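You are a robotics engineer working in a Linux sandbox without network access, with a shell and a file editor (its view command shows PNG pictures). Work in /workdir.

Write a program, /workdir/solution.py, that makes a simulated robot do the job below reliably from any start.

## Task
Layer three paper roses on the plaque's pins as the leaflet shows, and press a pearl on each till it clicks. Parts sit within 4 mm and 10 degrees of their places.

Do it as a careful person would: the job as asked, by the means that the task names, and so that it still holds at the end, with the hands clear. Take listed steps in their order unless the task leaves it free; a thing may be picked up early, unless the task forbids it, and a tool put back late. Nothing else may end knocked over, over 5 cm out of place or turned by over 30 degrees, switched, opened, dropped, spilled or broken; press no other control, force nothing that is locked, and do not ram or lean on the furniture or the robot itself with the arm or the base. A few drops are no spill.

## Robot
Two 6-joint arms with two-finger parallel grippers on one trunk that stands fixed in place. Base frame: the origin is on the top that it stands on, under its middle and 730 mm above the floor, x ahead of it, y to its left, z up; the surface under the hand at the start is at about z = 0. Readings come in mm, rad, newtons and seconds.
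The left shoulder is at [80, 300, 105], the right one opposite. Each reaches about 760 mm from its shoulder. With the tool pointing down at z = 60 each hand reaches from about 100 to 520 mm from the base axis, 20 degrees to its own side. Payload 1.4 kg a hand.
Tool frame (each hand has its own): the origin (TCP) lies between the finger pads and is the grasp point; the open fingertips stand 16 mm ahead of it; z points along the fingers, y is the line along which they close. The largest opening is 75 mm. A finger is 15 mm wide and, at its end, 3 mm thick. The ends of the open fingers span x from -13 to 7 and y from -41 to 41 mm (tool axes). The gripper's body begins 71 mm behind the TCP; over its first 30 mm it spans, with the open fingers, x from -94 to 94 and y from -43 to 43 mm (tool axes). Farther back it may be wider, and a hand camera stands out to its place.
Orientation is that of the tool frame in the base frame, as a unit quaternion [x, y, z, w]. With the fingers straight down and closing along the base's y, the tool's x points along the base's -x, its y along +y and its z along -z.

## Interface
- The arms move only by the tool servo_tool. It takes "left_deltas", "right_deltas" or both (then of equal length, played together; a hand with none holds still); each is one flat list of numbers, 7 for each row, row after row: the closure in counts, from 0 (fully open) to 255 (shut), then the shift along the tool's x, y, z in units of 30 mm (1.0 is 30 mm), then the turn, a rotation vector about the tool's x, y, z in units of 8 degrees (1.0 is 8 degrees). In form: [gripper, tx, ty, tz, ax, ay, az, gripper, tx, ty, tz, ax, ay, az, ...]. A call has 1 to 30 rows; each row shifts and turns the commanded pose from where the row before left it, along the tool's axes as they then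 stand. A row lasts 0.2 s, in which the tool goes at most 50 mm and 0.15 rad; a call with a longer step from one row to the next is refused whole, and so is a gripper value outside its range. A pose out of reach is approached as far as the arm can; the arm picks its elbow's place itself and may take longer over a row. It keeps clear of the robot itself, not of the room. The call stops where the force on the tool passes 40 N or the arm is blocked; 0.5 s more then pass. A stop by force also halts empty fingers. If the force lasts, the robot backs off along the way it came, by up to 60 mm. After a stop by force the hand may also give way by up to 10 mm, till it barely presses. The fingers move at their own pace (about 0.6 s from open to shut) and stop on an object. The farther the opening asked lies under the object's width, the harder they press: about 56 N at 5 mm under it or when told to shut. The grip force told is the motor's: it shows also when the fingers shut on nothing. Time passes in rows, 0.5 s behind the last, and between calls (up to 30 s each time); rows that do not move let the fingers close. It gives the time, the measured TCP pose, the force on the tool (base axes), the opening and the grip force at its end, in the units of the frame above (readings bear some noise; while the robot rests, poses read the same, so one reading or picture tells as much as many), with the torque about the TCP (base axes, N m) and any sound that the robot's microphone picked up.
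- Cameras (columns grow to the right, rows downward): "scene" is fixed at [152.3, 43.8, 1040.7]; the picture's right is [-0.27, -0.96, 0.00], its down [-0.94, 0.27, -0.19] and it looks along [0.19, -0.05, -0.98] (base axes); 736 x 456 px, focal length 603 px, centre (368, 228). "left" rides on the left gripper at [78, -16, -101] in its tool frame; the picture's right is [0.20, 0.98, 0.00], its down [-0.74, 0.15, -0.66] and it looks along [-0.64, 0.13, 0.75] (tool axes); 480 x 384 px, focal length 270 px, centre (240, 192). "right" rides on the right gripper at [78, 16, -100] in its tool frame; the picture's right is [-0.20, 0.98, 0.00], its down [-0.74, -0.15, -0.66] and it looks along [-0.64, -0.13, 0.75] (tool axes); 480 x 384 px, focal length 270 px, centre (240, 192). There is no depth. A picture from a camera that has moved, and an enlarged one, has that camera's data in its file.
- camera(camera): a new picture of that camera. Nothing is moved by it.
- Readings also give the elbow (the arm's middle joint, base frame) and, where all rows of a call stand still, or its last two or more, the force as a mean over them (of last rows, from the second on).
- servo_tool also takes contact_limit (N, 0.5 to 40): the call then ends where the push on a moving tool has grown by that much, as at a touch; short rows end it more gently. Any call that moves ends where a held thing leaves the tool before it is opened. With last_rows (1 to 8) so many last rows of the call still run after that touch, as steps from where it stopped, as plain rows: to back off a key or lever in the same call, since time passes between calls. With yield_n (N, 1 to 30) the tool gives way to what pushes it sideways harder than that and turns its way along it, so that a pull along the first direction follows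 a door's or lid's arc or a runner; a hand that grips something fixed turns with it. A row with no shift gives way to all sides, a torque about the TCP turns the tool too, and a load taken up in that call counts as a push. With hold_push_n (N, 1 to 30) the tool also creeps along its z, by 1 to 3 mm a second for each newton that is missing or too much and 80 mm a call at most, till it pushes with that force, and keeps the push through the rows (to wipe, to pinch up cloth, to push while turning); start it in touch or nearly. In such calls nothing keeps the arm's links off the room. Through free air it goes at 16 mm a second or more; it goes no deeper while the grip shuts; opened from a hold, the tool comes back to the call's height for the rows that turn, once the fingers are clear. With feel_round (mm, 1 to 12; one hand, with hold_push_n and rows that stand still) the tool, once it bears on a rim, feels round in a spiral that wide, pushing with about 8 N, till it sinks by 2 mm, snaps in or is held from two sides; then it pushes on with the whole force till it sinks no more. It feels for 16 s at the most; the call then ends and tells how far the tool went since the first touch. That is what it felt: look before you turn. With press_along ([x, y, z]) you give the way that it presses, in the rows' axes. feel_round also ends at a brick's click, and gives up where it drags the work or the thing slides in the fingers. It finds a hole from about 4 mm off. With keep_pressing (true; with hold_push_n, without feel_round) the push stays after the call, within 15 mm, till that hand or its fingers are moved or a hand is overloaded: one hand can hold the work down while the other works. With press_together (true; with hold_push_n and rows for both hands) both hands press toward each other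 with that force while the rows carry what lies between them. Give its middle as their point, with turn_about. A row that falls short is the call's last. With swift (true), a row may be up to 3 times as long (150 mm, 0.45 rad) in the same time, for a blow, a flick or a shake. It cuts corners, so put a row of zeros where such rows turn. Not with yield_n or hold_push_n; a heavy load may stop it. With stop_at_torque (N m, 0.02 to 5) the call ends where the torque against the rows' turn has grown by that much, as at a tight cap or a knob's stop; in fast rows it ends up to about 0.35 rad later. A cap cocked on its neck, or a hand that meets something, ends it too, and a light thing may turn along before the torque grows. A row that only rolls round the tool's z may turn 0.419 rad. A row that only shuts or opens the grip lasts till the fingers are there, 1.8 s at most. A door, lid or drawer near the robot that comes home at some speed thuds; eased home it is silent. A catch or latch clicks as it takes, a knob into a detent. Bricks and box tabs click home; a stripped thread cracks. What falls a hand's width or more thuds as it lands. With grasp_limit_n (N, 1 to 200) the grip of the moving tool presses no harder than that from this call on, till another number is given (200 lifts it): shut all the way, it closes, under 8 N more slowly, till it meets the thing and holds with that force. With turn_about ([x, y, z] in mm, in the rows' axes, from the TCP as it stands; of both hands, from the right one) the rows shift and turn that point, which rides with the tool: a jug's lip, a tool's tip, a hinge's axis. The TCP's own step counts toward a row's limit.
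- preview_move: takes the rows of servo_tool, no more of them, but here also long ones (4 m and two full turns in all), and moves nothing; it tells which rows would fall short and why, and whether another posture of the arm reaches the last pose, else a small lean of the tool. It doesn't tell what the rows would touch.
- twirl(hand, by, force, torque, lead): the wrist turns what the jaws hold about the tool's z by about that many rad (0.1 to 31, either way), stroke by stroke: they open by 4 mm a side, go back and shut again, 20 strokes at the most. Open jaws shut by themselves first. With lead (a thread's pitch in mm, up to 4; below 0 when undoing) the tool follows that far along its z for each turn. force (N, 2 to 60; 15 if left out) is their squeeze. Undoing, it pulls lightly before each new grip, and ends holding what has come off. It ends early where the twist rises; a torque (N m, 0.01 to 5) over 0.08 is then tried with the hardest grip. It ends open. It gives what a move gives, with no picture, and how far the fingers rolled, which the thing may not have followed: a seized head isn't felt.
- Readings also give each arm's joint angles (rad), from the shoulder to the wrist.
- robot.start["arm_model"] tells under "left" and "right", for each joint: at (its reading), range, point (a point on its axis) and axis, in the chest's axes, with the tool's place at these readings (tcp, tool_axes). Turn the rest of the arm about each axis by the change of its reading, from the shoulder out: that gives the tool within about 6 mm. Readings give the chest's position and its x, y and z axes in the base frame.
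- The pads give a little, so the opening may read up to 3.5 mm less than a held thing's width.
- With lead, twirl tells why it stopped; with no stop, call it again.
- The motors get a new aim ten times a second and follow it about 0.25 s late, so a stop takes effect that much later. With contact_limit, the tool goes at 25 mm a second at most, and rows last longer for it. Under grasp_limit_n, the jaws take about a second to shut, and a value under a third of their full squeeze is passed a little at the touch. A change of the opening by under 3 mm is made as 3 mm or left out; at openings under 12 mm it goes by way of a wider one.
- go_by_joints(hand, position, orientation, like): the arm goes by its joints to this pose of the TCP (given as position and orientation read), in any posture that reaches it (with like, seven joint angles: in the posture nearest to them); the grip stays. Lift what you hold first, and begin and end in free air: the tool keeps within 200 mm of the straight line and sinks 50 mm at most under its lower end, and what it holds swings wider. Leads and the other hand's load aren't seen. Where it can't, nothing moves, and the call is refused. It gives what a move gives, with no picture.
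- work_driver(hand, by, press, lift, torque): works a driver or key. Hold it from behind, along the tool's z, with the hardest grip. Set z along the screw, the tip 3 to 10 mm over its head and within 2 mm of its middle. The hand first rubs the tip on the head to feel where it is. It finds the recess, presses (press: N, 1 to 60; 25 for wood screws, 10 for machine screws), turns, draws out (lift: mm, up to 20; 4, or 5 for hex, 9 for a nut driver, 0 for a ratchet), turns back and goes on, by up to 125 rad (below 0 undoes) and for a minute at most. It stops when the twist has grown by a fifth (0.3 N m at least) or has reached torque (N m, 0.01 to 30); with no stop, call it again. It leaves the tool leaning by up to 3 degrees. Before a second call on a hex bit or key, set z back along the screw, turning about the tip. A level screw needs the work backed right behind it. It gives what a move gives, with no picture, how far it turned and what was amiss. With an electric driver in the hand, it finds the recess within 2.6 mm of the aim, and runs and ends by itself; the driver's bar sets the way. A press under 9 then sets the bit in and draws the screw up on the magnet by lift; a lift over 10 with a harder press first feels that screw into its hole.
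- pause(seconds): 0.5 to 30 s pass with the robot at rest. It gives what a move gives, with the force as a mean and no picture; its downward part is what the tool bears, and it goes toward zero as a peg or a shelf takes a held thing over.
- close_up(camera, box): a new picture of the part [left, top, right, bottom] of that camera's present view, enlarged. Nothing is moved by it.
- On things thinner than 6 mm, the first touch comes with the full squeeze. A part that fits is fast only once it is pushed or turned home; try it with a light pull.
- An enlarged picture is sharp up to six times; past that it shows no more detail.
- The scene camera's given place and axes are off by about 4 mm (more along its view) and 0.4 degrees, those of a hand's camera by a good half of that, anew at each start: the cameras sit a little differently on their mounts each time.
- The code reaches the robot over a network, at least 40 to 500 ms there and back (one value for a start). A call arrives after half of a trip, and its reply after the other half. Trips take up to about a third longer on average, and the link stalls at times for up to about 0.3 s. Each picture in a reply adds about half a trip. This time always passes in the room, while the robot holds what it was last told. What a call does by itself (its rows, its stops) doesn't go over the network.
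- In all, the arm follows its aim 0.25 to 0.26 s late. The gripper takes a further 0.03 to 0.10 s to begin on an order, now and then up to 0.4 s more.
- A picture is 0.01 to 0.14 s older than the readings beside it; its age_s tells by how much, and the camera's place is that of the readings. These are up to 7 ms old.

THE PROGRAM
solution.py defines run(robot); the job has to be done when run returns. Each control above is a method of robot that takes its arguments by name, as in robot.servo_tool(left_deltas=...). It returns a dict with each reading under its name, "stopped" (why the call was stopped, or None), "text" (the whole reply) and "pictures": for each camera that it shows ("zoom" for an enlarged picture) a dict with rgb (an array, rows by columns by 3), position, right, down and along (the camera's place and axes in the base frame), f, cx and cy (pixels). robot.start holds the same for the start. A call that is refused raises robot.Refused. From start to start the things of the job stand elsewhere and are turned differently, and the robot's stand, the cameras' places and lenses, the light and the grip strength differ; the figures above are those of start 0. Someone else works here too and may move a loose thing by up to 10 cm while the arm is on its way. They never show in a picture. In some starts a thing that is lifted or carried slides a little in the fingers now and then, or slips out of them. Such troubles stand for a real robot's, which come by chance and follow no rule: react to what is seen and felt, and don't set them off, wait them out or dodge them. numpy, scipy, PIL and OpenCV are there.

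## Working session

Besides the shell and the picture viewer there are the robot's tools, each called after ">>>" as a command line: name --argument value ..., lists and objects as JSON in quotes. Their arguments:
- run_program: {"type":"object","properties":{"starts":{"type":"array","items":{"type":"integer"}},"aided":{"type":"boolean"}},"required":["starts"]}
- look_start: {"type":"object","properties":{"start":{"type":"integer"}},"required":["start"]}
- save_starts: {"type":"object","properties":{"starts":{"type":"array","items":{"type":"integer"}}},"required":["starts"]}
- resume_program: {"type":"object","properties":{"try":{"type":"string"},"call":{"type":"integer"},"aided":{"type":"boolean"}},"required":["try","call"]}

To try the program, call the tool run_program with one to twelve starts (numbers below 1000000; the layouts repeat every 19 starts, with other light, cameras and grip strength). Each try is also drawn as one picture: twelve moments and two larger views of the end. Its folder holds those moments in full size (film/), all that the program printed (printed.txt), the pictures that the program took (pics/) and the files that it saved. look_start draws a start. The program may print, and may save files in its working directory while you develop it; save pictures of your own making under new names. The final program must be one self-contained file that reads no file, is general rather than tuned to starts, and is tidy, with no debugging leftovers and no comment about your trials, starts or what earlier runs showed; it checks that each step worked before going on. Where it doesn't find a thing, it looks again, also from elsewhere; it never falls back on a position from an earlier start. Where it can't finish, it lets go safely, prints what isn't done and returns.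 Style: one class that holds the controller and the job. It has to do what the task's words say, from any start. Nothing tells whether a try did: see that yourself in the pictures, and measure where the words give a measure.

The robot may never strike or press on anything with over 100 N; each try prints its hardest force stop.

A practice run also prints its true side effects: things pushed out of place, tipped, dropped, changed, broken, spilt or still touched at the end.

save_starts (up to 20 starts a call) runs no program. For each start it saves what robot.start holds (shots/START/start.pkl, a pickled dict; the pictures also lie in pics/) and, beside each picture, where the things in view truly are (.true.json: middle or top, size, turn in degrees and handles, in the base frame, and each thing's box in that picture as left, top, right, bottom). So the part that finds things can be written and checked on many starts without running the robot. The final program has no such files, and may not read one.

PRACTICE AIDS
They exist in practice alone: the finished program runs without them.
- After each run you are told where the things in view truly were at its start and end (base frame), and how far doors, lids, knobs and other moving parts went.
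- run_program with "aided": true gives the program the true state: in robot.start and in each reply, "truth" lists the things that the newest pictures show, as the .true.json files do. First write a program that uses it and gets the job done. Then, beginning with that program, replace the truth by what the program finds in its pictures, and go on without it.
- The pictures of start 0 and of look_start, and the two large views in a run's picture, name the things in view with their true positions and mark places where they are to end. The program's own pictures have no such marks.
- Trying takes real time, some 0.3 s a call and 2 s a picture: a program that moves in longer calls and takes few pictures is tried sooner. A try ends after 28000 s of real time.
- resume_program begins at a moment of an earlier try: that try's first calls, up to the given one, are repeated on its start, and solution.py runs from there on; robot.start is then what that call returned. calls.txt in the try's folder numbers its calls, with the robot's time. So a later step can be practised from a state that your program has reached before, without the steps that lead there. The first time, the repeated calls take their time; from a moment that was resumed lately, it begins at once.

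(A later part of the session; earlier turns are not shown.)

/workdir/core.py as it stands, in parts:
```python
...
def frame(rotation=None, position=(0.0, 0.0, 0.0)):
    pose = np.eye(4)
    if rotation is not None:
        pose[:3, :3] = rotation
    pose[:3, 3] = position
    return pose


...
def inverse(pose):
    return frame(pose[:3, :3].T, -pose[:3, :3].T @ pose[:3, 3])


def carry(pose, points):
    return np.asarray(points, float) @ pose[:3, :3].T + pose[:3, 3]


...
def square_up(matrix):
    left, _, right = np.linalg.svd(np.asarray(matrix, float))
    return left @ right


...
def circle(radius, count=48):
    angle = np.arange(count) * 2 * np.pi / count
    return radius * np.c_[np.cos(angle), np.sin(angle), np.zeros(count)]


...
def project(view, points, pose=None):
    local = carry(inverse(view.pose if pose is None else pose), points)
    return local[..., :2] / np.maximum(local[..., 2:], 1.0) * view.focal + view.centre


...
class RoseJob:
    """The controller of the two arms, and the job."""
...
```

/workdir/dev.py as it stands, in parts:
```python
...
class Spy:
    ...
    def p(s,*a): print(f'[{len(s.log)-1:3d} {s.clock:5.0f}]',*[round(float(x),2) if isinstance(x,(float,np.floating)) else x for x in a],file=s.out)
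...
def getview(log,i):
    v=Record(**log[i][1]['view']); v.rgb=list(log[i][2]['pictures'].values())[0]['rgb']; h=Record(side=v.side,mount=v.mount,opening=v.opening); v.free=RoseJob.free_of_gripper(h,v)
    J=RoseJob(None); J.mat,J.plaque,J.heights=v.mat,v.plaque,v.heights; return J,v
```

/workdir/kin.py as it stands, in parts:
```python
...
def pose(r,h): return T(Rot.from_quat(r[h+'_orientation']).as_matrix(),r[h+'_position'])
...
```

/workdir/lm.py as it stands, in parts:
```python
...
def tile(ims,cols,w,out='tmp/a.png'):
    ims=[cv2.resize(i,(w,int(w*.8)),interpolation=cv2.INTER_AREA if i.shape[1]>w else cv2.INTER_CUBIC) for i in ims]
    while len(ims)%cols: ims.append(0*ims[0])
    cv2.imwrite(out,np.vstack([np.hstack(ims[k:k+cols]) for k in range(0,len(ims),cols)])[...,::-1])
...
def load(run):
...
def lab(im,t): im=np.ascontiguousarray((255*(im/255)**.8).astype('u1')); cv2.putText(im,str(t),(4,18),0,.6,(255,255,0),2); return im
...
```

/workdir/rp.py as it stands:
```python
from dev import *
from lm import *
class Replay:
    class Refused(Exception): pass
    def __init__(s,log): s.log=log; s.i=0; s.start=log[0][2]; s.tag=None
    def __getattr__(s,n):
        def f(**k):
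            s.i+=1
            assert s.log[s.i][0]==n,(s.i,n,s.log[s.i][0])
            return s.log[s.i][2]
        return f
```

```bash
cd /workdir && awk '/===== large 0/{f=1} f' runs/019_start13/out.txt | cut -c1-420 | head -14; echo; awk '/===== large 2/{f=1} f' runs/019_start14/out.txt | cut -c1-230 | head -30
```

```text
[181   276] ===== large 0
[181   276] plan large pink [ 149.7 -218.2    7. ] tilt 0 az -0 n1 q[0.98 0.97 0.   0.  ] | left head -80 (bear -81 r 516) lean 20 end None crowd 0.0 0.4s
[183   287]    !! servo_tool None ['left hand out of reach, approached as far as the arm can: row 30 (row 30: the arm would meet the other arm; short by 5.0 mm and 0.0 rad)']
[183   287] TROUBLE RuntimeError("the arm can't get there") ['pick', 'pick', 'travel', 'go', 'follow', 'play_aims']
[188   294]   seated False (-4.5, np.float64(3.1579219548241007))
[188   294] plan large pink [ 149.7 -218.2    7. ] tilt 0 az -0 n1 q[0.98 0.97 0.   0.  ] | left head -80 (bear -81 r 516) lean 20 end None crowd 0.0 0.4s
[189   298]    !! servo_tool None ['left hand out of reach, approached as far as the arm can: row 13 (row 13: the arm would meet the other arm; short by 3.0 mm and 0.0 rad)']
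[189   298] TROUBLE RuntimeError("the arm can't get there") ['pick', 'pick', 'travel', 'go', 'follow', 'play_aims']
[194   304]   seated False (-4.5, np.float64(3.216957269997539))
[194   304] plan large pink [ 149.7 -218.2    7. ] tilt 0 az -0 n1 q[0.98 0.97 0.   0.  ] | left head -80 (bear -81 r 516) lean 20 end None crowd 0.0 0.4s
[195   309]    !! servo_tool None ['left hand out of reach, approached as far as the arm can: row 13 (row 13: the arm would meet the other arm; short by 3.0 mm and 0.0 rad)']
[195   309] TROUBLE RuntimeError("the arm can't get there") ['pick', 'pick', 'travel', 'go', 'follow', 'play_aims']
[200   315]   seated False (-4.5, np.float64(3.169690288585178))
[200   315] plan large pink [ 149.7 -218.2    7. ] tilt 0 az -0 n1 q[0.98 0.97 0.   0.  ] | left head -80 (bear -81 r 516) lean 20 end None crowd 0.0 0.4s

[308   408] ===== large 2
[308   408] plan large teal [467.6 164.   16. ] tilt 0 az -180 n1 q[0.95 0.97 0.   0.  ] | left head -20 (bear -18 r 426) lean 16 end None crowd 0.0 0.3s
[312   414]   inspect True large teal [467.7 163.9  16. ] tilt 0 az 0 n2 q[0.99 0.98 0.   0.  ]
[317   424]   pick True opening 45.7
[319   424]   hold [ 4.97  0.03 20.34] tilt [-15.47  -0.41] clarity 2.73
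[322   430]   check [-0.1  -0.02] base-pin [-0.29  1.29  5.66] axis [-0.56 -0.48] open 45.7
[337   442]   lined 15 calls [ 0.62 -0.72  6.05] plaque [319.64  -9.72   0.17]
[341   448]   sunk 4 calls -0.41
[343   448]   check [-0.22  0.1 ] base-pin [ 0.53 -0.47 -7.52] axis [ 0.06 -1.08] open 45.7
[348   455]   seated False (5.0, np.float64(3.778911615913185))
[357   472]    unnamed ['pearl'] yellow [398.   6.  16.]
[471   670] ===== medium 0
[471   670] plan medium pink [337.4 162.2  16. ] tilt 0 az -180 n1 q[1.   0.99 0.   0.  ] | left head -30 (bear -25 r 305) lean 0 end None crowd 0.0 0.2s
[475   677]   inspect True medium pink [337.3 162.2  16. ] tilt 0 az 0 n2 q[1.   0.98 0.   0.  ]
[478   685]   pick True opening 34.7
[480   685]   hold [ 0.57  0.19 21.16] tilt [ 0.3  -0.21] clarity 3.24
[483   689]   check [-0.02 -0.02] base-pin [-0.71  1.15 10.08] axis [-0.37  0.08] open 34.7
[492   698]   lined 7 calls [ 1.   -0.47  4.67] plaque [319.96  -9.77   0.05]
[497   705]   sunk 5 calls -3.31
[499   705]   check [-0.03  0.04] base-pin [ -0.01   0.36 -10.02] axis [ 1.61 -1.26] open 34.7
[504   711]   seated True (-0.25, np.float64(3.5750137456285667))
[504   711] ===== medium 1
[504   711] plan medium yellow [ 259.1 -225.1   16. ] tilt 0 az -180 n1 q[1.   0.99 0.   0.  ] | right head 20 (bear 21 r 235) lean 8 end None crowd 0.0 0.2s
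[509   722]   inspect True medium yellow [ 259.1 -224.8   16. ] tilt 0 az 0 n2 q[1.   0.99 0.   0.  ]
[512   730]   pick True opening 35.5
[514   730]   hold [ 2.49  1.06 20.29] tilt [-7.78  0.14] clarity 3.09
[517   735]   check [-0.05 -0.07] base-pin [ 0.28 -0.03 15.88] axis [-1.09 -0.51] open 35.5
[524   742]   lined 5 calls [0.52 0.28 6.74] plaque [320.17  -9.78  -0.06]
[530   751]   sunk 6 calls -0.84
[532   751]   check [0.11 0.16] base-pin [-0.37 -0.79 -7.38] axis [1.03 1.64] open 35.5
```

```bash
cd /workdir && cat t32.py; python t32.py 019_start6 left 231 244; python t32.py 019_start6 left 312 321; python lm.py 019_start14 3 480 343 347 348; cp tmp/a.png tmp/b.png;  python lm.py 019_start6 4 400 231 235 240 241 305 315 326 327
```

```text
from rp import *
def aims_of(log,side):
    """replay the commanded poses: joint aims for every row"""
    class R: start=log[0][2]
    J=RoseJob(R); H=J.hands[side]; pose=J.chain(H,H.aim)[0]; q=H.aim.copy(); out={}
    for i,(n,k,r) in enumerate(log):
        if n=='go_by_joints' and k['hand']==side:
            pose=frame(Rotation.from_quat(k['orientation']).as_matrix(),k['position']); q=np.delete(k['like'],2); out[i]=(q[None].copy(),J.joints_of(H,r))
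        if n=='servo_tool' and side+'_deltas' in k:
            A=[]
            for row in np.reshape(k[side+'_deltas'],(-1,7)):
                pose=pose@frame(turn(row[4:]*rad(8)),row[1:4]*30)
                for _ in range(4):
                    p,Jm=J.chain(H,q); q=q+np.linalg.solve(Jm,difference(pose,p))
                A.append(q.copy())
            out[i]=(np.array(A),J.joints_of(H,r))
    return J,H,out
if __name__=='__main__':
    np.set_printoptions(precision=1,suppress=True,linewidth=220)
    log=load(sys.argv[1]); J,H,out=aims_of(log,sys.argv[2]); last=None
    for i,(A,q) in out.items():
        if int(sys.argv[3])<=i<=int(sys.argv[4]) and last is not None:
            print(i,len(A),'lead',(A[max(-2,-len(A))]-last)*1e3,'went',(q-last)*1e3,'slack',(A[-1]-q)*1e3,'dz',(J.chain(H,q)[0]-J.chain(H,last)[0])[:3,3])
        last=q
    print(q, J.chain(H,out[int(sys.argv[3])+1][1] if int(sys.argv[3])+1 in out else q)[1][:3])
232 4 lead [ -0.6  40.8  -0.9 -28.9   0.5   0.6] went [ 0.9 21.   0.3 -6.7  0.8 -0.2] slack [-1.5  0.8 -1.2 -3.9 -0.3  0.8] dz [ 0.8 -0.6 -4.5]
234 4 lead [ -2.6   0.4   0.8 -30.1  -0.6  -0.5] went [-1.9  1.  -0.4 -8.2 -0.1  0. ] slack [-0.7 -0.6  1.2 -3.5 -0.5 -0.5] dz [ 1.9 -0.9 -0.4]
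236 4 lead [-0.1 39.6 -0.  -4.6 -0.2 -0. ] went [-0.2 24.7  1.6 -1.4 -1.8 -0. ] slack [ 0.1 -3.8 -1.6 -3.1  1.6  0. ] dz [-0.8  0.3 -5.4]
237 4 lead [ 0.3 39.2 -2.4 -3.   0.5  0.8] went [-0.6 17.5  1.2  3.  -0.3 -0.9] slack [ 0.9  3.7 -3.5 -5.9  0.8  1.7] dz [-1.3  1.1 -3.7]
238 4 lead [ 0.3 39.2 -2.4 -3.   0.5  0.8] went [-1.7 19.3  0.4 14.1 -0.7 -0.3] slack [  2.    1.7  -2.8 -17.1   1.2   1.1] dz [-3.2  2.7 -3.3]
239 4 lead [ 0.3 32.7 -2.4 -3.   0.5  0.8] went [ 0.6 11.9  1.7  2.9 -0.5  0.1] slack [-0.3  2.6 -4.  -5.9  1.   0.7] dz [-1.5  0.8 -2.5]
242 6 lead [  13.8 -110.1  -20.5  -32.1   21.3   23.1] went [  2.2 -97.4  -8.1  -8.9   6.1   3.2] slack [ 3.1  5.6  4.4 -4.7  3.3  8.1] dz [ 6.3 -4.3 20.7]
[-0.3 -0.4  1.9  1.4  1.6  0.1] [[-136.5  -21.5 -232.2 -193.6  100.   -24.9]
 [-175.    16.1  174.5  145.5  132.8  -36.3]
 [  -0.  -201.9 -216.4   31.2   -3.9    0.6]]
312 4 lead [-0.8 -0.5  1.6 17.6 17.5 -0.2] went [0.5 0.3 0.5 0.2 2.7 2.1] slack [-1.3 -0.7  1.1  0.8 -0.2 -2.3] dz [ 0.   0.3 -0.2]
314 4 lead [-0.3 -0.5  1.3 19.4  1.  -1.9] went [-0.1  0.9  0.1  4.  -1.  -0. ] slack [-0.2 -1.4  1.2 -3.4  1.9 -1.9] dz [-0.8  0.7 -0.1]
316 4 lead [ 0.9 31.7  2.3 -6.3  1.8 -1.1] went [-0.1 12.8  2.3 -3.5  0.1 -2. ] slack [ 1.   1.8  0.  -2.8  1.7  0.9] dz [-0.   0.2 -4. ]
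317 4 lead [ 0.5 33.  -1.3 -3.3  0.7  0. ] went [ 1.6 16.3 -0.1  0.7  0.3 -0.1] slack [-1.  -0.6 -1.2 -4.1  0.5  0.1] dz [-0.7  0.2 -4.2]
318 4 lead [ 0.5 32.7 -1.3 -3.3  0.7  0. ] went [ 0.5  6.3  1.3 -0.1  0.7  0.1] slack [ 0.1  9.3 -2.6 -3.2  0.  -0.1] dz [-0.4  0.4 -1.9]
319 4 lead [ 0.5 35.  -1.3 -3.3  0.7  0. ] went [ 1.5  3.9 -0.1  0.1  2.3 -0.1] slack [-0.9 12.9 -1.2 -3.4 -1.6  0.1] dz [-0.1  0.1 -1. ]
320 4 lead [ 0.5 34.4 -1.3 -3.3  0.7  0. ] went [ 0.6 13.3  0.3  0.9  1.7  0.1] slack [-0.   1.5 -1.6 -4.2 -0.9 -0.1] dz [-0.5  0.7 -3.5]
[-0.3 -0.4  1.9  1.4  1.6  0.1] [[  59.6   83.  -142.9 -226.8  -55.3   16.8]
 [-175.4   29.9  -51.5  -81.8  156.8  -40.6]
 [   0.  -165.2 -274.9  -39.    -3.2    1. ]]
```

View /workdir/tmp/b.png

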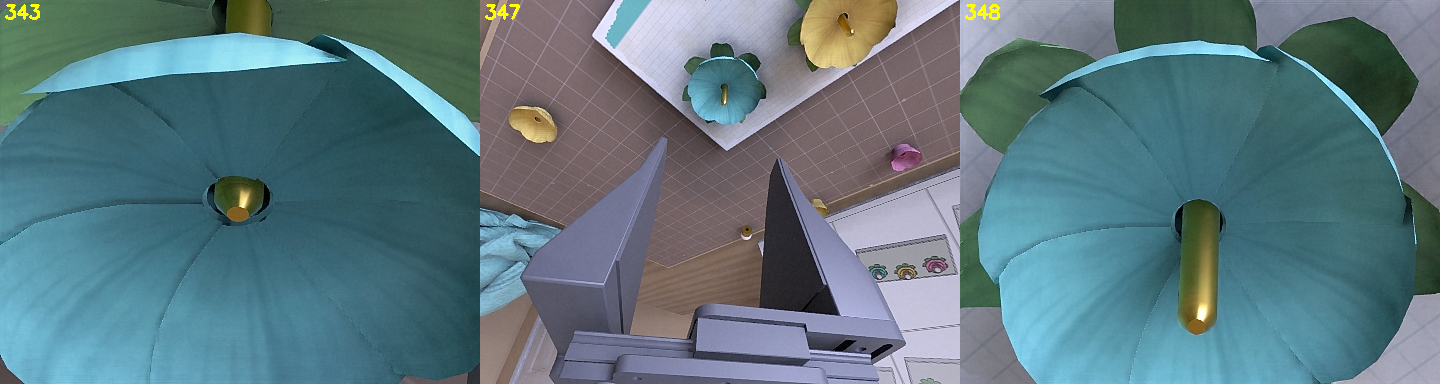

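View /workdir/tmp/a.png

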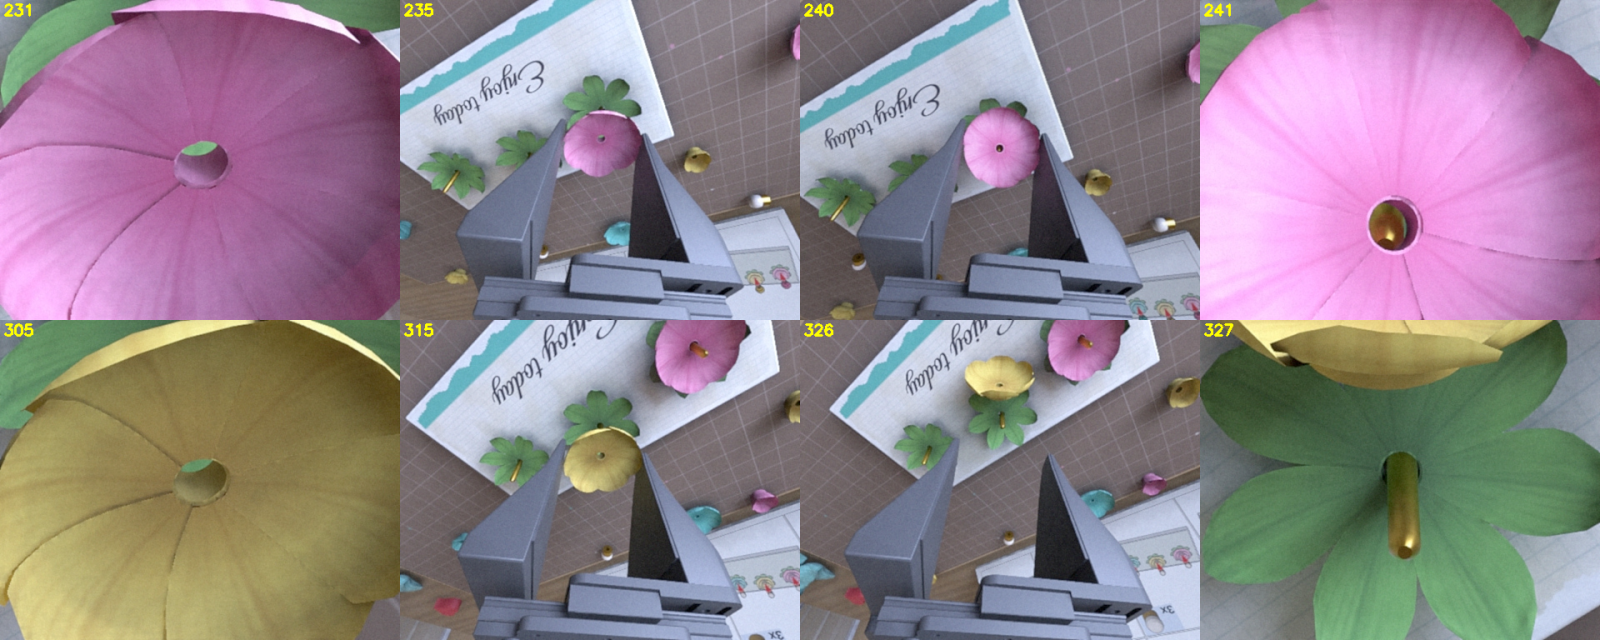

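```bash
cd /workdir && awk '/===== large 2/{f=1} f' runs/019_start6/out.txt | cut -c1-230 | head -24; for s in 12 14 15 16 17 18 901 903; do echo "--- $s"; grep "TROUBLE\|seated False\|!!\|END" runs/019_start$s/out.txt | cut -c1-210; done
```

```text
[464   932] ===== large 2
[464   932] plan large teal [404.4 130.1  16. ] tilt 0 az 180 n1 q[1.   0.98 0.09 0.  ] | left head -70 (bear -28 r 381) lean 0 end None crowd 0.0 0.2s
[468   941]   inspect True large teal [404.7 130.   16. ] tilt 0 az -0 n2 q[1.   0.97 0.   0.  ]
[475   962]   pick False opening 61.2
[590  1232]    unnamed ['pearl'] white [ 7. 44.  7.]
[599  1258] ===== medium 0
[599  1258] plan medium pink [245.9 325.   16. ] tilt 0 az -180 n1 q[0.99 0.99 0.   0.  ] | left head 30 (bear 6 r 180) lean 0 end None crowd 0.0 0.2s
[603  1266]   inspect True medium pink [245.9 325.   16. ] tilt 0 az 0 n2 q[1.   0.98 0.   0.  ]
[606  1276]   pick True opening 34.8
[608  1276]   hold [ 0.2   0.14 20.81] tilt [-0.03 -0.24] clarity 2.79
[611  1284]   check [ 0.   -1.15] base-pin [-1.57 -1.1   9.45] axis [ 0.27 -0.24] open 34.8
[611  1284] TROUBLE RuntimeError('it has slid in the fingers') ['thread']
[612  1287]   put_down
[624  1307]    found medium pink [343.3 169.1  16. ] tilt 0 az -180 n1 q[0.99 0.99 0.   0.  ]
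[624  1307]   put at [344.47 170.56  17.9 ]
[627  1313]   seated False (-6.0, np.float64(3.452369771466768))
[627  1313] plan medium pink [343.3 169.1  16. ] tilt 0 az -180 n1 q[0.99 0.99 0.   0.  ] | left head -30 (bear -27 r 308) lean 0 end None crowd 0.0 0.2s
[631  1321]   inspect True medium pink [343.3 169.1  16. ] tilt 0 az 0 n2 q[0.99 0.99 0.   0.  ]
[635  1333]   pick True opening 34.8
[637  1333]   hold [-0.64  0.16 20.13] tilt [ 0.14 -0.09] clarity 2.95
[640  1338]   check [ 0.06 -0.11] base-pin [0.79 1.25 5.71] axis [ 0.27 -0.22] open 34.8
[653  1356]   lined 13 calls [ 1.88 -1.31  4.88] plaque [220.55 110.99   0.13]
[656  1362]   sunk 3 calls -1.9
[658  1362]   check [-0.14  0.3 ] base-pin [-0.6   0.37 -8.61] axis [ 3.04 -1.65] open 34.8
--- 12
[299   453] TROUBLE RuntimeError('a pose is out of reach') ['pick', 'pick', 'travel', 'go']
[302   457]   seated False (-6.25, np.float64(3.056313148781719))
[302   457] TROUBLE RuntimeError('a pose is out of reach') ['pick', 'pick', 'travel', 'go']
[305   460]   seated False (-6.25, np.float64(3.0038778904385843))
[305   460] TROUBLE RuntimeError('a pose is out of reach') ['pick', 'pick', 'travel', 'go']
[308   463]   seated False (-6.25, np.float64(2.944697592107629))
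[308   463] TROUBLE RuntimeError('a pose is out of reach') ['pick', 'pick', 'travel', 'go']
[311   466]   seated False (-6.25, np.float64(2.92112582853635))
[311   466] TROUBLE RuntimeError('a pose is out of reach') ['pick', 'pick', 'travel', 'go']
[314   469]   seated False (-6.25, np.float64(2.9182916038014515))
[314   469] TROUBLE RuntimeError('a pose is out of reach') ['pick', 'pick', 'travel', 'go']
[317   472]   seated False (-6.25, np.float64(2.931486378769879))
[317   472] TROUBLE RuntimeError('a pose is out of reach') ['pick', 'pick', 'travel', 'go']
[320   474]   seated False (-6.25, np.float64(3.081171413822839))
[537   818] TROUBLE RuntimeError('a pose is out of reach') ['pick', 'pick', 'travel', 'go']
[540   822]   seated False (-6.25, np.float64(2.833673526305391))
[540   822] TROUBLE RuntimeError('a pose is out of reach') ['pick', 'pick', 'travel', 'go']
[543   824]   seated False (-6.25, np.float64(2.8781305183339683))
[543   824] TROUBLE RuntimeError('a pose is out of reach') ['pick', 'pick', 'travel', 'go']
[546   827]   seated False (-6.25, np.float64(3.127218087137585))
[546   827] TROUBLE RuntimeError('a pose is out of reach') ['pick', 'pick', 'travel', 'go']
[549   829]   seated False (-6.25, np.float64(3.097902292299566))
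[549   829] TROUBLE RuntimeError('a pose is out of reach') ['pick', 'pick', 'travel', 'go']
[552   832]   seated False (-6.25, np.float64(2.797426157943177))
[662  1005]    !! servo_tool None ['heard: snap']
[742  1139]    !! servo_tool None ['heard: snap']
[940  1474]    !! servo_tool None ['heard: snap']
--- 14
[348   455]   seated False (5.0, np.float64(3.778911615913185))
[734  1053]    !! servo_tool None ['heard: snap']
[822  1182]    !! servo_tool None ['heard: snap']
--- 15
[560   849] TROUBLE RuntimeError('it has slid in the fingers') ['thread']
[576   873]   seated False (-4.75, np.float64(3.648984496309391))
[670  1017]    !! servo_tool None ['heard: snap']
[753  1154]    !! servo_tool None ['heard: snap']
[824  1273]    !! servo_tool None ['heard: snap']
--- 16
[210   300] TROUBLE RuntimeError('it has slid in the fingers') ['thread']
[224   323]   seated False (-5.5, np.float64(2.915611363230692))
[342   472] TROUBLE RuntimeError('it has slid in the fingers') ['thread']
[354   493]   seated False (-4.75, np.float64(3.2018515733003565))
[471   658] TROUBLE RuntimeError('it has slid in the fingers') ['thread']
[484   679]   seated False (-6.0, np.float64(3.0806325654928504))
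[984  1452]    !! servo_tool None ['heard: snap']
[1085  1608]    !! servo_tool None ['heard: snap']
[1168  1724]    !! servo_tool None ['heard: snap']
--- 17
[326   461] TROUBLE RuntimeError("it doesn't go on its pin") ['thread']
[340   486]   seated False (-5.0, np.float64(3.0423191183961364))
[571   866] TROUBLE RuntimeError('it has slid in the fingers') ['thread']
[587   893]   seated False (-6.75, np.float64(2.93567057016051))
[748  1132]    !! servo_tool None ['heard: snap']
[836  1279]    !! servo_tool None ['heard: snap']
[929  1420] TROUBLE RuntimeError("it doesn't go on its pin") ['thread']
[941  1438]   seated False 0.66
[981  1492]    !! servo_tool None ['heard: snap']
--- 18
[332   527] TROUBLE RuntimeError("it doesn't go on its pin") ['thread']
[344   548]   seated False (-5.25, np.float64(3.0593157159427053))
[441   677] TROUBLE RuntimeError("it doesn't go on its pin") ['thread']
[453   700]   seated False (-5.0, np.float64(3.0328538732980177))
[901  1506]    !! servo_tool None ['heard: snap']
[973  1626]    !! servo_tool None ['heard: snap']
[1043  1737]    !! servo_tool None ['heard: snap']
--- 901
[ 86   170] TROUBLE RuntimeError('a pose is out of reach') []
[110   229]    !! servo_tool None ['heard: thud']
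[129   283] TROUBLE RuntimeError('a pose is out of reach') []
[157   354]    !! servo_tool None ['heard: thud']
[455   886] TROUBLE RuntimeError("it doesn't go on its pin") ['thread']
[467   909]   seated False (-3.75, np.float64(2.626720692095315))
[615  1185] TROUBLE RuntimeError('it has slid in the fingers') ['thread']
[629  1212]   seated False (-6.25, np.float64(2.7636908478822186))
[759  1423] TROUBLE RuntimeError('it has slid in the fingers') ['thread']
[773  1449]   seated False (-5.75, np.float64(3.485479113993336))
[917  1721] TROUBLE RuntimeError('it has slid in the fingers') ['thread']
[929  1744]   seated False (-6.25, np.float64(3.2743298369084024))
[941  1768] TROUBLE RuntimeError('it has slid in the fingers') ['thread']
[953  1790]   seated False (-6.0, np.float64(3.219648413751327))
[965  1815] TROUBLE RuntimeError('it has slid in the fingers') ['thread']
[977  1837]   seated False (-6.0, np.float64(3.0341177498195795))
[989  1861] TROUBLE RuntimeError('it has slid in the fingers') ['thread']
[1001  1883]   seated False (-6.25, np.float64(3.212430350365167))
[1043  1960] TROUBLE RuntimeError('it has slid in the fingers') ['thread']
[1057  1987]   seated False (-6.5, np.float64(2.7753311040107396))
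[1084  2034] END Traceback (most recent call last):
--- 903
[ 85   138]    !! servo_tool None ['heard: thud']
[103   181]    !! servo_tool None ["left hand out of reach, approached as far as the arm can: row 26 (row 26: the arm would meet the robot's body; short by 6.0 mm and 0.105 rad)"]
[103   181] TROUBLE RuntimeError("the arm can't get there") ['pick', 'travel', 'go', 'follow', 'play_aims']
[121   225]    !! servo_tool None ['heard: thud']
[143   279]    !! servo_tool None ['heard: thud']
[148   294]    !! servo_tool None ["left hand out of reach, approached as far as the arm can: row 28 (row 28: the arm would meet the robot's body; short by 7.0 mm and 0.105 rad)"]
[148   294] TROUBLE RuntimeError("the arm can't get there") ['pick', 'travel', 'go', 'follow', 'play_aims']
[367   564] TROUBLE RuntimeError("it doesn't go on its pin") ['thread']
[380   585]   seated False (-5.0, np.float64(3.1841412409889793))
[480   738]    !! servo_tool stopped in row 4 (left hand): the held thing left the tool; the commanded pose is now the measured one ['stopped in row 4 (left hand): the held thing left the tool; the commanded po
[480   738] TROUBLE RuntimeError('stopped in row 4 (left hand): the held thing left the tool; the commanded pose is now the measured one') ['put_down', 'put_down', 'travel', 'go', 'follow', 'play_aims']
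[487   748]   seated False (-5.5, np.float64(3.3414013446632023))
[559   874]    !! servo_tool stopped in row 4 (left hand): the held thing left the tool; the commanded pose is now the measured one ['stopped in row 4 (left hand): the held thing left the tool; the commanded po
[559   874] TROUBLE RuntimeError('stopped in row 4 (left hand): the held thing left the tool; the commanded pose is now the measured one') ['put_down', 'put_down', 'travel', 'go', 'follow', 'play_aims']
[566   885]   seated False (-5.5, np.float64(3.215600828892992))
[586   918]    !! servo_tool stopped in row 4 (left hand): the held thing left the tool; the commanded pose is now the measured one ['stopped in row 4 (left hand): the held thing left the tool; the commanded po
[586   918] TROUBLE RuntimeError('stopped in row 4 (left hand): the held thing left the tool; the commanded pose is now the measured one') ['put_down', 'put_down', 'travel', 'go', 'follow', 'play_aims']
[593   930]   seated False (-5.75, np.float64(3.226490500234268))
[884  1354] END Traceback (most recent call last):
```

```bash
cd /workdir && cat > t60.py <<'EOF'
from rp import *
L=load('019_start14')
for i in range(342,350):
    print(i,L[i][0],L[i][1].get('box'),L[i][2].get('clock'),L[i][2].get('left_position'),[ (p['position'],p.get('age_s')) for p in L[i][2]['pictures'].values()])
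for i in (347,348):
    J,v=getview(L,i); print(project(v,J.pin(2)),project(v,J.pin(2)-20*UP),J.plaque,v.grid,v.pose[:3,3])
EOF
python t60.py
```

```text
342 camera None None None [(array([268.1,  -4.6, 143.6]), 0.071)]
343 close_up [203.0, 119.0, 283.0, 183.0] None None [(array([268.1,  -4.6, 143.6]), 0.068)]
344 servo_tool None 450.1 [340.3, -83.3, 71.3] []
345 servo_tool None 452.2 [340.5, -83.0, 103.6] []
346 servo_tool None 454.7 [339.3, -82.4, 115.9] []
347 camera None None None [(array([270.8,  -8. , 195.8]), 0.084)]
348 close_up [204.0, 54.0, 284.0, 118.0] None None [(array([270.5,  -7.6, 195.3]), 0.071)]
349 servo_tool None 461.3 [228.7, 365.6, 185.9] []
[243.77 104.21] [244.49  86.41] [319.7   -9.72   0.  ] 290 [264.34 -16.71 195.7 ]
[239.99 303.25] [244.39 196.46] [319.67  -9.76   0.  ] 0 [264.34 -16.71 195.71]
```

```bash
cd /workdir && cat > t61.py <<'EOF'
from rp import *
A=[];B=[]
for d in sorted(glob.glob('runs/019_start*')):
    L=load(d[5:])
    class R: start=L[0][2]
    J=RoseJob(R); lastpos={}; last=None
    for i,(n,k,r) in enumerate(L):
        if 'left_position' in r:
            for s in SIDES: lastpos[s]=np.array(r[s+'_position'])
            last=None
        if n in('camera','close_up'):
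            p=list(r['pictures'].values())[0]; P=frame(square_up(np.transpose([p['right'],p['down'],p['along']])),p['position']); H=J.hands[k['camera']]
            T=P@inverse(H.told_mount); tip=carry(T,(0,0,TIP))
            if last is None: a=np.linalg.norm(T[:3,3]-lastpos[H.side]); A.append((a,d,i))
            else: B.append((np.linalg.norm(tip-last),a,d,i))
            last=tip
a=np.array([x[0] for x in A]); print(len(a),np.percentile(a,[50,90,99,99.9,100]))
b=np.array([x[0] for x in B]); print(len(b),np.percentile(b,[50,90,99,99.9,100]))
for x in sorted(B,reverse=True)[:25]: print(np.round(x[:2],2),x[2:])
EOF
python t61.py; python t32.py 019_start6 left 464 478 | cut -c1-200; python lm.py 019_start6 3 480 467 468 478
```

```text
2276 [0.51 0.88 1.29 1.58 1.69]
1268 [0.01 0.11 0.26 0.9  1.4 ]
[1.4  0.32] ('runs/019_start14', 348)
[0.96 0.47] ('runs/019_start901', 676)
[0.72 0.22] ('runs/019_start16', 1156)
[0.53 0.37] ('runs/019_start17', 537)
[0.51 1.38] ('runs/019_start15', 249)
[0.43 0.18] ('runs/019_start16', 176)
[0.42 0.43] ('runs/019_start16', 413)
[0.41 0.79] ('runs/019_start14', 673)
[0.38 0.17] ('runs/019_start903', 415)
[0.37 0.27] ('runs/019_start16', 236)
[0.29 0.47] ('runs/019_start17', 962)
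[0.27 0.43] ('runs/019_start16', 414)
[0.26 0.33] ('runs/019_start13', 59)
[0.26 0.53] ('runs/019_start15', 548)
[0.25 0.52] ('runs/019_start17', 247)
[0.25 0.84] ('runs/019_start17', 32)
[0.22 0.43] ('runs/019_start12', 359)
[0.21 0.08] ('runs/019_start16', 499)
[0.21 0.48] ('runs/019_start16', 1116)
[0.2  0.54] ('runs/019_start15', 244)
[0.2 0.5] ('runs/019_start12', 378)
[0.2  0.53] ('runs/019_start12', 469)
[0.19 0.31] ('runs/019_start14', 187)
[0.19 0.51] ('runs/019_start16', 409)
[0.19 0.31] ('runs/019_start12', 731)
465 26 lead [ 963.1   33.8  341.2 -310.3  -13.6 -680.7] went [ 957.    17.4  320.4 -285.   -11.5 -667.9] slack [-0.4  0.1  5.3 -9.5  7.2 -1.7] dz [ -12.1 -337.7  -85.5]
466 1 lead [-0.4  0.1  5.3 -9.5  7.2 -1.7] went [-1.5  0.2  0.5  0.4  0.2 -0. ] slack [ 1.1 -0.2  4.8 -9.8  7.  -1.7] dz [ 0.1  0.7 -0.2]
469 9 lead [ -10.6   36.7  114.1 -147.6   15.4   -1.7] went [  -3.9   19.5   90.1 -120.9    0.1    0. ] slack [-0.4  0.6  7.7 -9.4  6.4 -1.7] dz [  3.6  -0.4 -30.4]
470 4 lead [  0.4  26.4   0.5 -22.6  22.2   0.5] went [ 1.1 10.5  0.9 -0.   4.3 -0.1] slack [-0.7 -0.9 -0.4 -4.2  7.2  0.5] dz [-0.7  0.8 -4.1]
471 4 lead [  0.4  -1.    0.5 -25.6  20.1   0.5] went [ 0.6 -0.3 -0.2  0.   1.8  0. ] slack [-0.2 -0.7  0.7 -4.9  8.4  0.4] dz [0.1 0.  0.2]
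472 4 lead [  0.4  -1.    0.5 -27.5  20.9   0.5] went [-1.  -0.3 -1.  -7.9  4.6 -0. ] slack [ 1.4 -0.7  1.5  3.3  5.7  0.5] dz [ 2.5 -0.2  0.3]
473 8 lead [ 1.4 -0.7  1.5  3.3  5.7  0.5] went [ 1.4  0.5 -1.6  1.3  2.3  0.1] slack [ 0.  -1.3  3.2  2.   3.4  0.4] dz [ 0.  -0.2  0.3]
474 2 lead [ 0.  -1.3  3.2  2.   3.4  0.4] went [-0.   1.  -1.6  1.7 -0.1 -0. ] slack [ 0.  -2.3  4.8  0.3  3.5  0.4] dz [-0.  0.  0.]
475 7 lead [   0.4  -35.8 -116.3  135.6    3.7    0.5] went [ -0.4  -4.4 -92.8 116.5  -0.6   0.1] slack [  0.9 -14.6  -6.1   0.6   4.3   0.4] dz [-1.7  1.1 25.3]
476 15 lead [ -80.8 -125.6 -107.5  226.1  -13.2  676.4] went [ -74.3  -83.5 -132.5  213.1   -3.5  659.9] slack [ -0.1 -23.6   6.8  -5.6   1.2   5.1] dz [-23.3  14.   65.5]
477 1 lead [ -0.1 -23.6   6.8  -5.6   1.2   5.1] went [-0.5  0.2  0.1 -0.   0.2 -0.1] slack [  0.4 -23.8   6.7  -5.6   1.    5.2] dz [ 0.1  0.2 -0.1]
[-0.3 -0.4  1.9  1.4  1.6  0.1] [[-190.   -34.3 -222.  -205.3   87.2  -40.5]
 [-346.8   21.5  139.3  128.8  141.9  -17.1]
 [  -0.  -374.7 -231.2   20.2   23.3   -1.3]]
```

View /workdir/tmp/a.png

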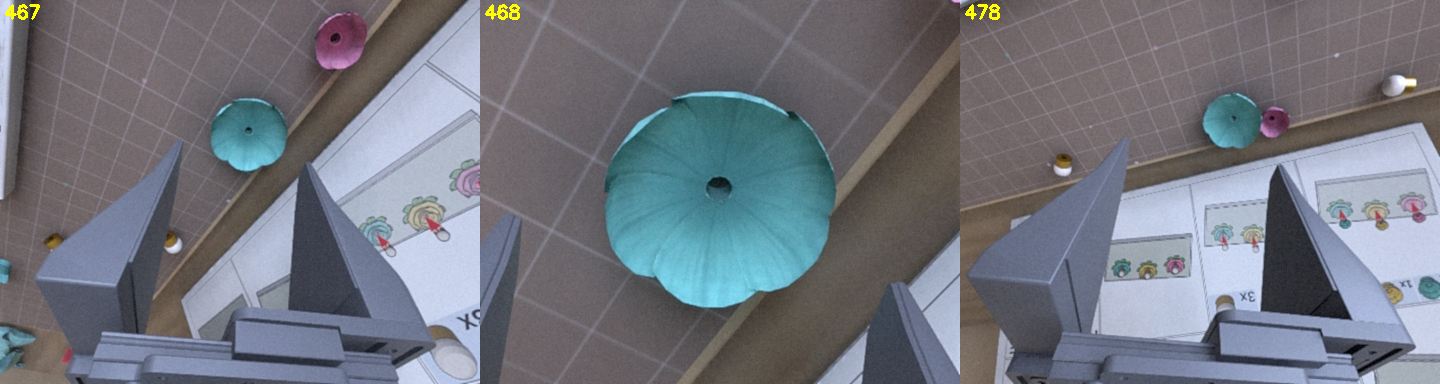

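```bash
cd /workdir && python - <<'EOF'
from rp import *
L=load('019_start6')
for i in range(469,476): print(i,L[i][2]['left_opening'],L[i][2]['left_grip_force'],L[i][2]['left_contact_force'])
EOF
grep -B1 -A1 "out of reach')" runs/019_start12/out.txt | grep plan | cut -c1-200 | uniq -f3; awk '/^\[(32[0-9]|33[0-9]|55[2-9]) /' runs/019_start12/out.txt | grep plan | cut -c1-200; for s in 15 16 17 18 901; do echo "--- $s"; grep -B6 "TROUBLE.*thread" runs/019_start$s/out.txt | grep "hold\|check\|TROUBLE\|lined" | cut -c1-130 | sed 's/plaque.*//'; done | head -90
```

```text
469 62.1 0.1 [1.0, -0.5, 0.2]
470 62.1 0.0 [-4.9, 3.1, -1.1]
471 62.1 0.1 [-5.2, 3.1, -1.1]
472 62.1 0.1 [-3.7, 2.2, 0.0]
473 0.0 29.2 [-4.2, 2.9, -1.1]
474 61.2 0.1 [-5.6, 3.2, -1.1]
475 61.2 0.1 [-2.5, 1.6, -1.8]
[299   453] plan medium pink [ 499.9 -111.8   16. ] tilt 0 az -180 n1 q[1.   0.98 0.01 0.  ] | right head -90 (bear 20 r 498) lean 0 end None crowd 0.0 0.7s
[308   463] plan medium pink [ 499.9 -111.8   16. ] tilt 0 az -180 n1 q[1.   0.98 0.01 0.  ] | right head -90 (bear 20 r 498) lean 0 end None crowd 0.0 0.6s
[537   818] plan small teal [ 499.8 -176.7   16. ] tilt 0 az 0 n1 q[0.99 0.97 0.   0.  ] | right head -90 (bear 13 r 479) lean 0 end None crowd 0.0 0.3s
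[320   474] plan medium pink [ 499.9 -111.8   16. ] tilt 0 az -180 n1 q[1.   0.98 0.01 0.  ] | right head -0 (bear 20 r 498) lean 12 end None crowd 0.0 0.6s
[552   832] plan small teal [ 499.8 -176.7   16. ] tilt 0 az 0 n1 q[0.99 0.97 0.   0.  ] | right head -80 (bear 13 r 479) lean 0 end None crowd 0.0 0.2s
--- 15
[557   845]   hold [-1.25 -0.38 20.18] tilt [0.66 0.13] clarity 2.84
[560   849]   check [ 0.04 -1.61] base-pin [ 0.38 -0.39  5.24] axis [-0.5  -0.22] open 24.2
[560   849] TROUBLE RuntimeError('it has slid in the fingers') ['thread']
--- 16
[207   293]   hold [ 5.03  0.34 20.29] tilt [-15.77   0.32] clarity 2.87
[210   300]   check [0.49 0.55] base-pin [-0.23  0.8  11.42] axis [-0.5   0.41] open 46.4
[210   300] TROUBLE RuntimeError('it has slid in the fingers') ['thread']
[316   445]   hold [ 2.89 -0.4  19.92] tilt [-15.68  -0.81] clarity 2.8
[319   451]   check [-0.52 -0.2 ] base-pin [-0.65  1.29  7.22] axis [-1.19 -1.18] open 45.6
[332   462]   lined 13 calls [-0.04 -0.56  6.13] 
[339   469]   check [-1.18  0.22] base-pin [-0.36 -0.19 -2.29] axis [-0.2  -2.07] open 45.6
[342   472]   check [-1.2   0.22] base-pin [-0.75 -1.38  3.03] axis [-0.42 -0.88] open 45.6
[342   472] TROUBLE RuntimeError('it has slid in the fingers') ['thread']
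[468   653]   hold [ 1.24  0.65 20.75] tilt [-7.66  0.36] clarity 3.85
[471   658]   check [-0.25  0.68] base-pin [ 1.23  2.18 15.92] axis [-1.27 -0.64] open 34.7
[471   658] TROUBLE RuntimeError('it has slid in the fingers') ['thread']
--- 17
[306   442]   check [-0.19  0.07] base-pin [ 0.68 -0.81 -3.03] axis [ 0.12 -0.43] open 45.4
[309   444]   check [-0.2   0.08] base-pin [-0.54  1.05  6.1 ] axis [ 0.15 -0.51] open 45.4
[320   455]   lined 11 calls [-0.11  0.25  6.14] 
[326   461]   check [-0.23  0.2 ] base-pin [-0.55  0.93 -2.  ] axis [ 0.34 -0.78] open 45.4
[326   461] TROUBLE RuntimeError("it doesn't go on its pin") ['thread']
[568   859]   hold [ 1.37  0.38 19.55] tilt [ 0.21 -0.39] clarity 1.94
[571   866]   check [ 0.02 -1.39] base-pin [-2.63 -0.72  6.72] axis [0.65 0.12] open 24.0
[571   866] TROUBLE RuntimeError('it has slid in the fingers') ['thread']
[911  1400]   check [ 0.1  -0.11] base-pin [ 0.49  0.28 -3.33] axis [0.82 0.41] open 12.8
[914  1402]   check [ 0.11 -0.18] base-pin [0.65 0.15 8.36] axis [-0.89 -0.69] open 12.8
[918  1407]   lined 3 calls [ 0.1  -0.02  4.78] 
[929  1420]   check [ 0.03 -0.17] base-pin [ 0.19 -0.3  -3.29] axis [0.81 0.47] open 12.8
[929  1420] TROUBLE RuntimeError("it doesn't go on its pin") ['thread']
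--- 18
[321   514]   check [0.02 0.  ] base-pin [ 0.66 -0.57 -3.01] axis [ 0.57 -0.83] open 45.1
[324   517]   check [ 0.01 -0.01] base-pin [ 0.37 -0.14  6.48] axis [-0.23 -0.03] open 45.1
[325   517]   lined 1 calls [ 0.37 -0.15  6.49] 
[332   527]   check [0.02 0.01] base-pin [-0.22  0.62 -2.97] axis [ 0.7  -0.96] open 45.1
[332   527] TROUBLE RuntimeError("it doesn't go on its pin") ['thread']
[430   664]   check [0.03 0.14] base-pin [ 1.04 -1.27  2.05] axis [-0.93  0.22] open 45.8
[433   667]   check [-0.02  0.13] base-pin [0.04 0.15 6.35] axis [-0.6 -0.2] open 45.8
[434   667]   lined 1 calls [0.07 0.11 6.37] 
[441   677]   check [-0.04  0.42] base-pin [-1.1   1.7  -2.06] axis [ 0.14 -1.14] open 45.8
[441   677] TROUBLE RuntimeError("it doesn't go on its pin") ['thread']
--- 901
[437   863]   check [ 0.52 -0.09] base-pin [ 0.2  -0.43 -3.53] axis [ 0.25 -2.07] open 44.4
[440   866]   check [ 0.52 -0.13] base-pin [-3.84 -0.86  3.66] axis [ 0.05 -0.87] open 44.4
[449   879]   lined 7 calls [-0.39 -0.37  3.87] 
[455   886]   check [ 0.59 -0.09] base-pin [-1.52  0.49 -3.53] axis [ 0.09 -2.06] open 44.4
[455   886] TROUBLE RuntimeError("it doesn't go on its pin") ['thread']
[595  1158]   check [ 0.04 -0.05] base-pin [-0.28 -0.29 -2.27] axis [ 0.74 -0.96] open 45.2
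[598  1162]   check [ 0.04 -0.1 ] base-pin [-2.06  0.89  3.5 ] axis [ 0.75 -0.72] open 45.2
[604  1170]   lined 5 calls [ 0.98 -1.3   2.59] 
[612  1181]   check [-0.09  3.62] base-pin [-8.61  7.43 -7.86] axis [ 2.2  -2.31] open 45.2
[615  1185]   check [-0.63  3.62] base-pin [-2.46  1.48 -0.35] axis [ 0.7  -0.84] open 45.2
[615  1185] TROUBLE RuntimeError('it has slid in the fingers') ['thread']
[737  1391]   hold [-0.6   0.64 18.65] tilt [0.06 1.4 ] clarity 2.32
[740  1398]   check [-0.08 -0.09] base-pin [-4.21 -1.66  9.15] axis [1.53 1.21] open 35.2
[746  1406]   lined 5 calls [ 0.51 -0.31  2.41] 
[756  1420]   check [3.02 3.57] base-pin [ -8.21   4.18 -10.08] axis [ 4.46 -1.99] open 34.8
[759  1423]   check [3.04 3.41] base-pin [-3.79  0.05  6.14] axis [1.36 0.91] open 34.8
[759  1423] TROUBLE RuntimeError('it has slid in the fingers') ['thread']
[914  1716]   hold [ 0.16 -0.64 21.02] tilt [-0.01  0.11] clarity 2.48
[917  1721]   check [-0.06 -2.71] base-pin [-0.03 -0.53  6.45] axis [0.27 0.08] open 24.0
[917  1721] TROUBLE RuntimeError('it has slid in the fingers') ['thread']
[938  1762]   hold [-0.33 -0.59 20.39] tilt [-0.   -0.18] clarity 2.7
[941  1768]   check [-0.03 -2.66] base-pin [-2.09  0.59  6.09] axis [ 0.26 -0.71] open 24.0
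[941  1768] TROUBLE RuntimeError('it has slid in the fingers') ['thread']
[962  1809]   hold [ 0.17 -0.58 20.21] tilt [ 0.15 -0.27] clarity 3.02
[965  1815]   check [ 0.05 -2.67] base-pin [-0.41  1.63  6.68] axis [-0.07 -0.73] open 24.0
[965  1815] TROUBLE RuntimeError('it has slid in the fingers') ['thread']
[986  1855]   hold [-0.74 -0.66 20.68] tilt [ 0.11 -0.13] clarity 2.81
[989  1861]   check [-0.02 -2.67] base-pin [-1.4  -0.05  4.42] axis [ 0.23 -0.16] open 24.0
[989  1861] TROUBLE RuntimeError('it has slid in the fingers') ['thread']
[1040  1952]   hold [-1.85 -0.78 18.68] tilt [1.16 0.07] clarity 2.47
[1043  1960]   check [ 0.01 -2.61] base-pin [0.72 1.6  4.97] axis [-0.95  0.39] open 24.0
[1043  1960] TROUBLE RuntimeError('it has slid in the fingers') ['thread']
```

```bash
cd /workdir && cat > t62.py <<'EOF'
from rp import *
ims=[]
for a in sys.argv[2:]:
    run,cs=a.split(':'); L=load(run)
    for c in cs.split(','):
        c=int(c); J,v=getview(L,c); im=v.rgb.copy()
        base=v.point-HUB*UP
        for z,col in ((HUB,(255,255,0)),(0,(0,255,255))):
            for p in project(v,base+circle(HOLE,16)+z*UP): cv2.circle(im,tuple(p.round().astype(int)),1,col,-1)
        idx=L[c][1]['tag'][1]
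        if v.why!='measure_hold':
            for p in project(v,J.pin(idx)+circle(.9,8)): cv2.circle(im,tuple(p.round().astype(int)),1,(255,0,0),-1)
        ims.append(lab(cv2.resize(im[96:288,120:360],(480,384),interpolation=cv2.INTER_CUBIC),f'{run[9:]}:{c} {v.why}'))
tile(ims,int(sys.argv[1]),1600//int(sys.argv[1]))
EOF
python t62.py 4 019_start17:306,326,911,929 019_start18:321,332,430,441 019_start16:339 019_start901:455,595,612; cp tmp/a.png tmp/b.png; python t62.py 4 019_start901:914,917,938,941 019_start15:557,560 019_start17:568,571 019_start6:608,611 019_start16:468,471
```

```text
(no output)
```

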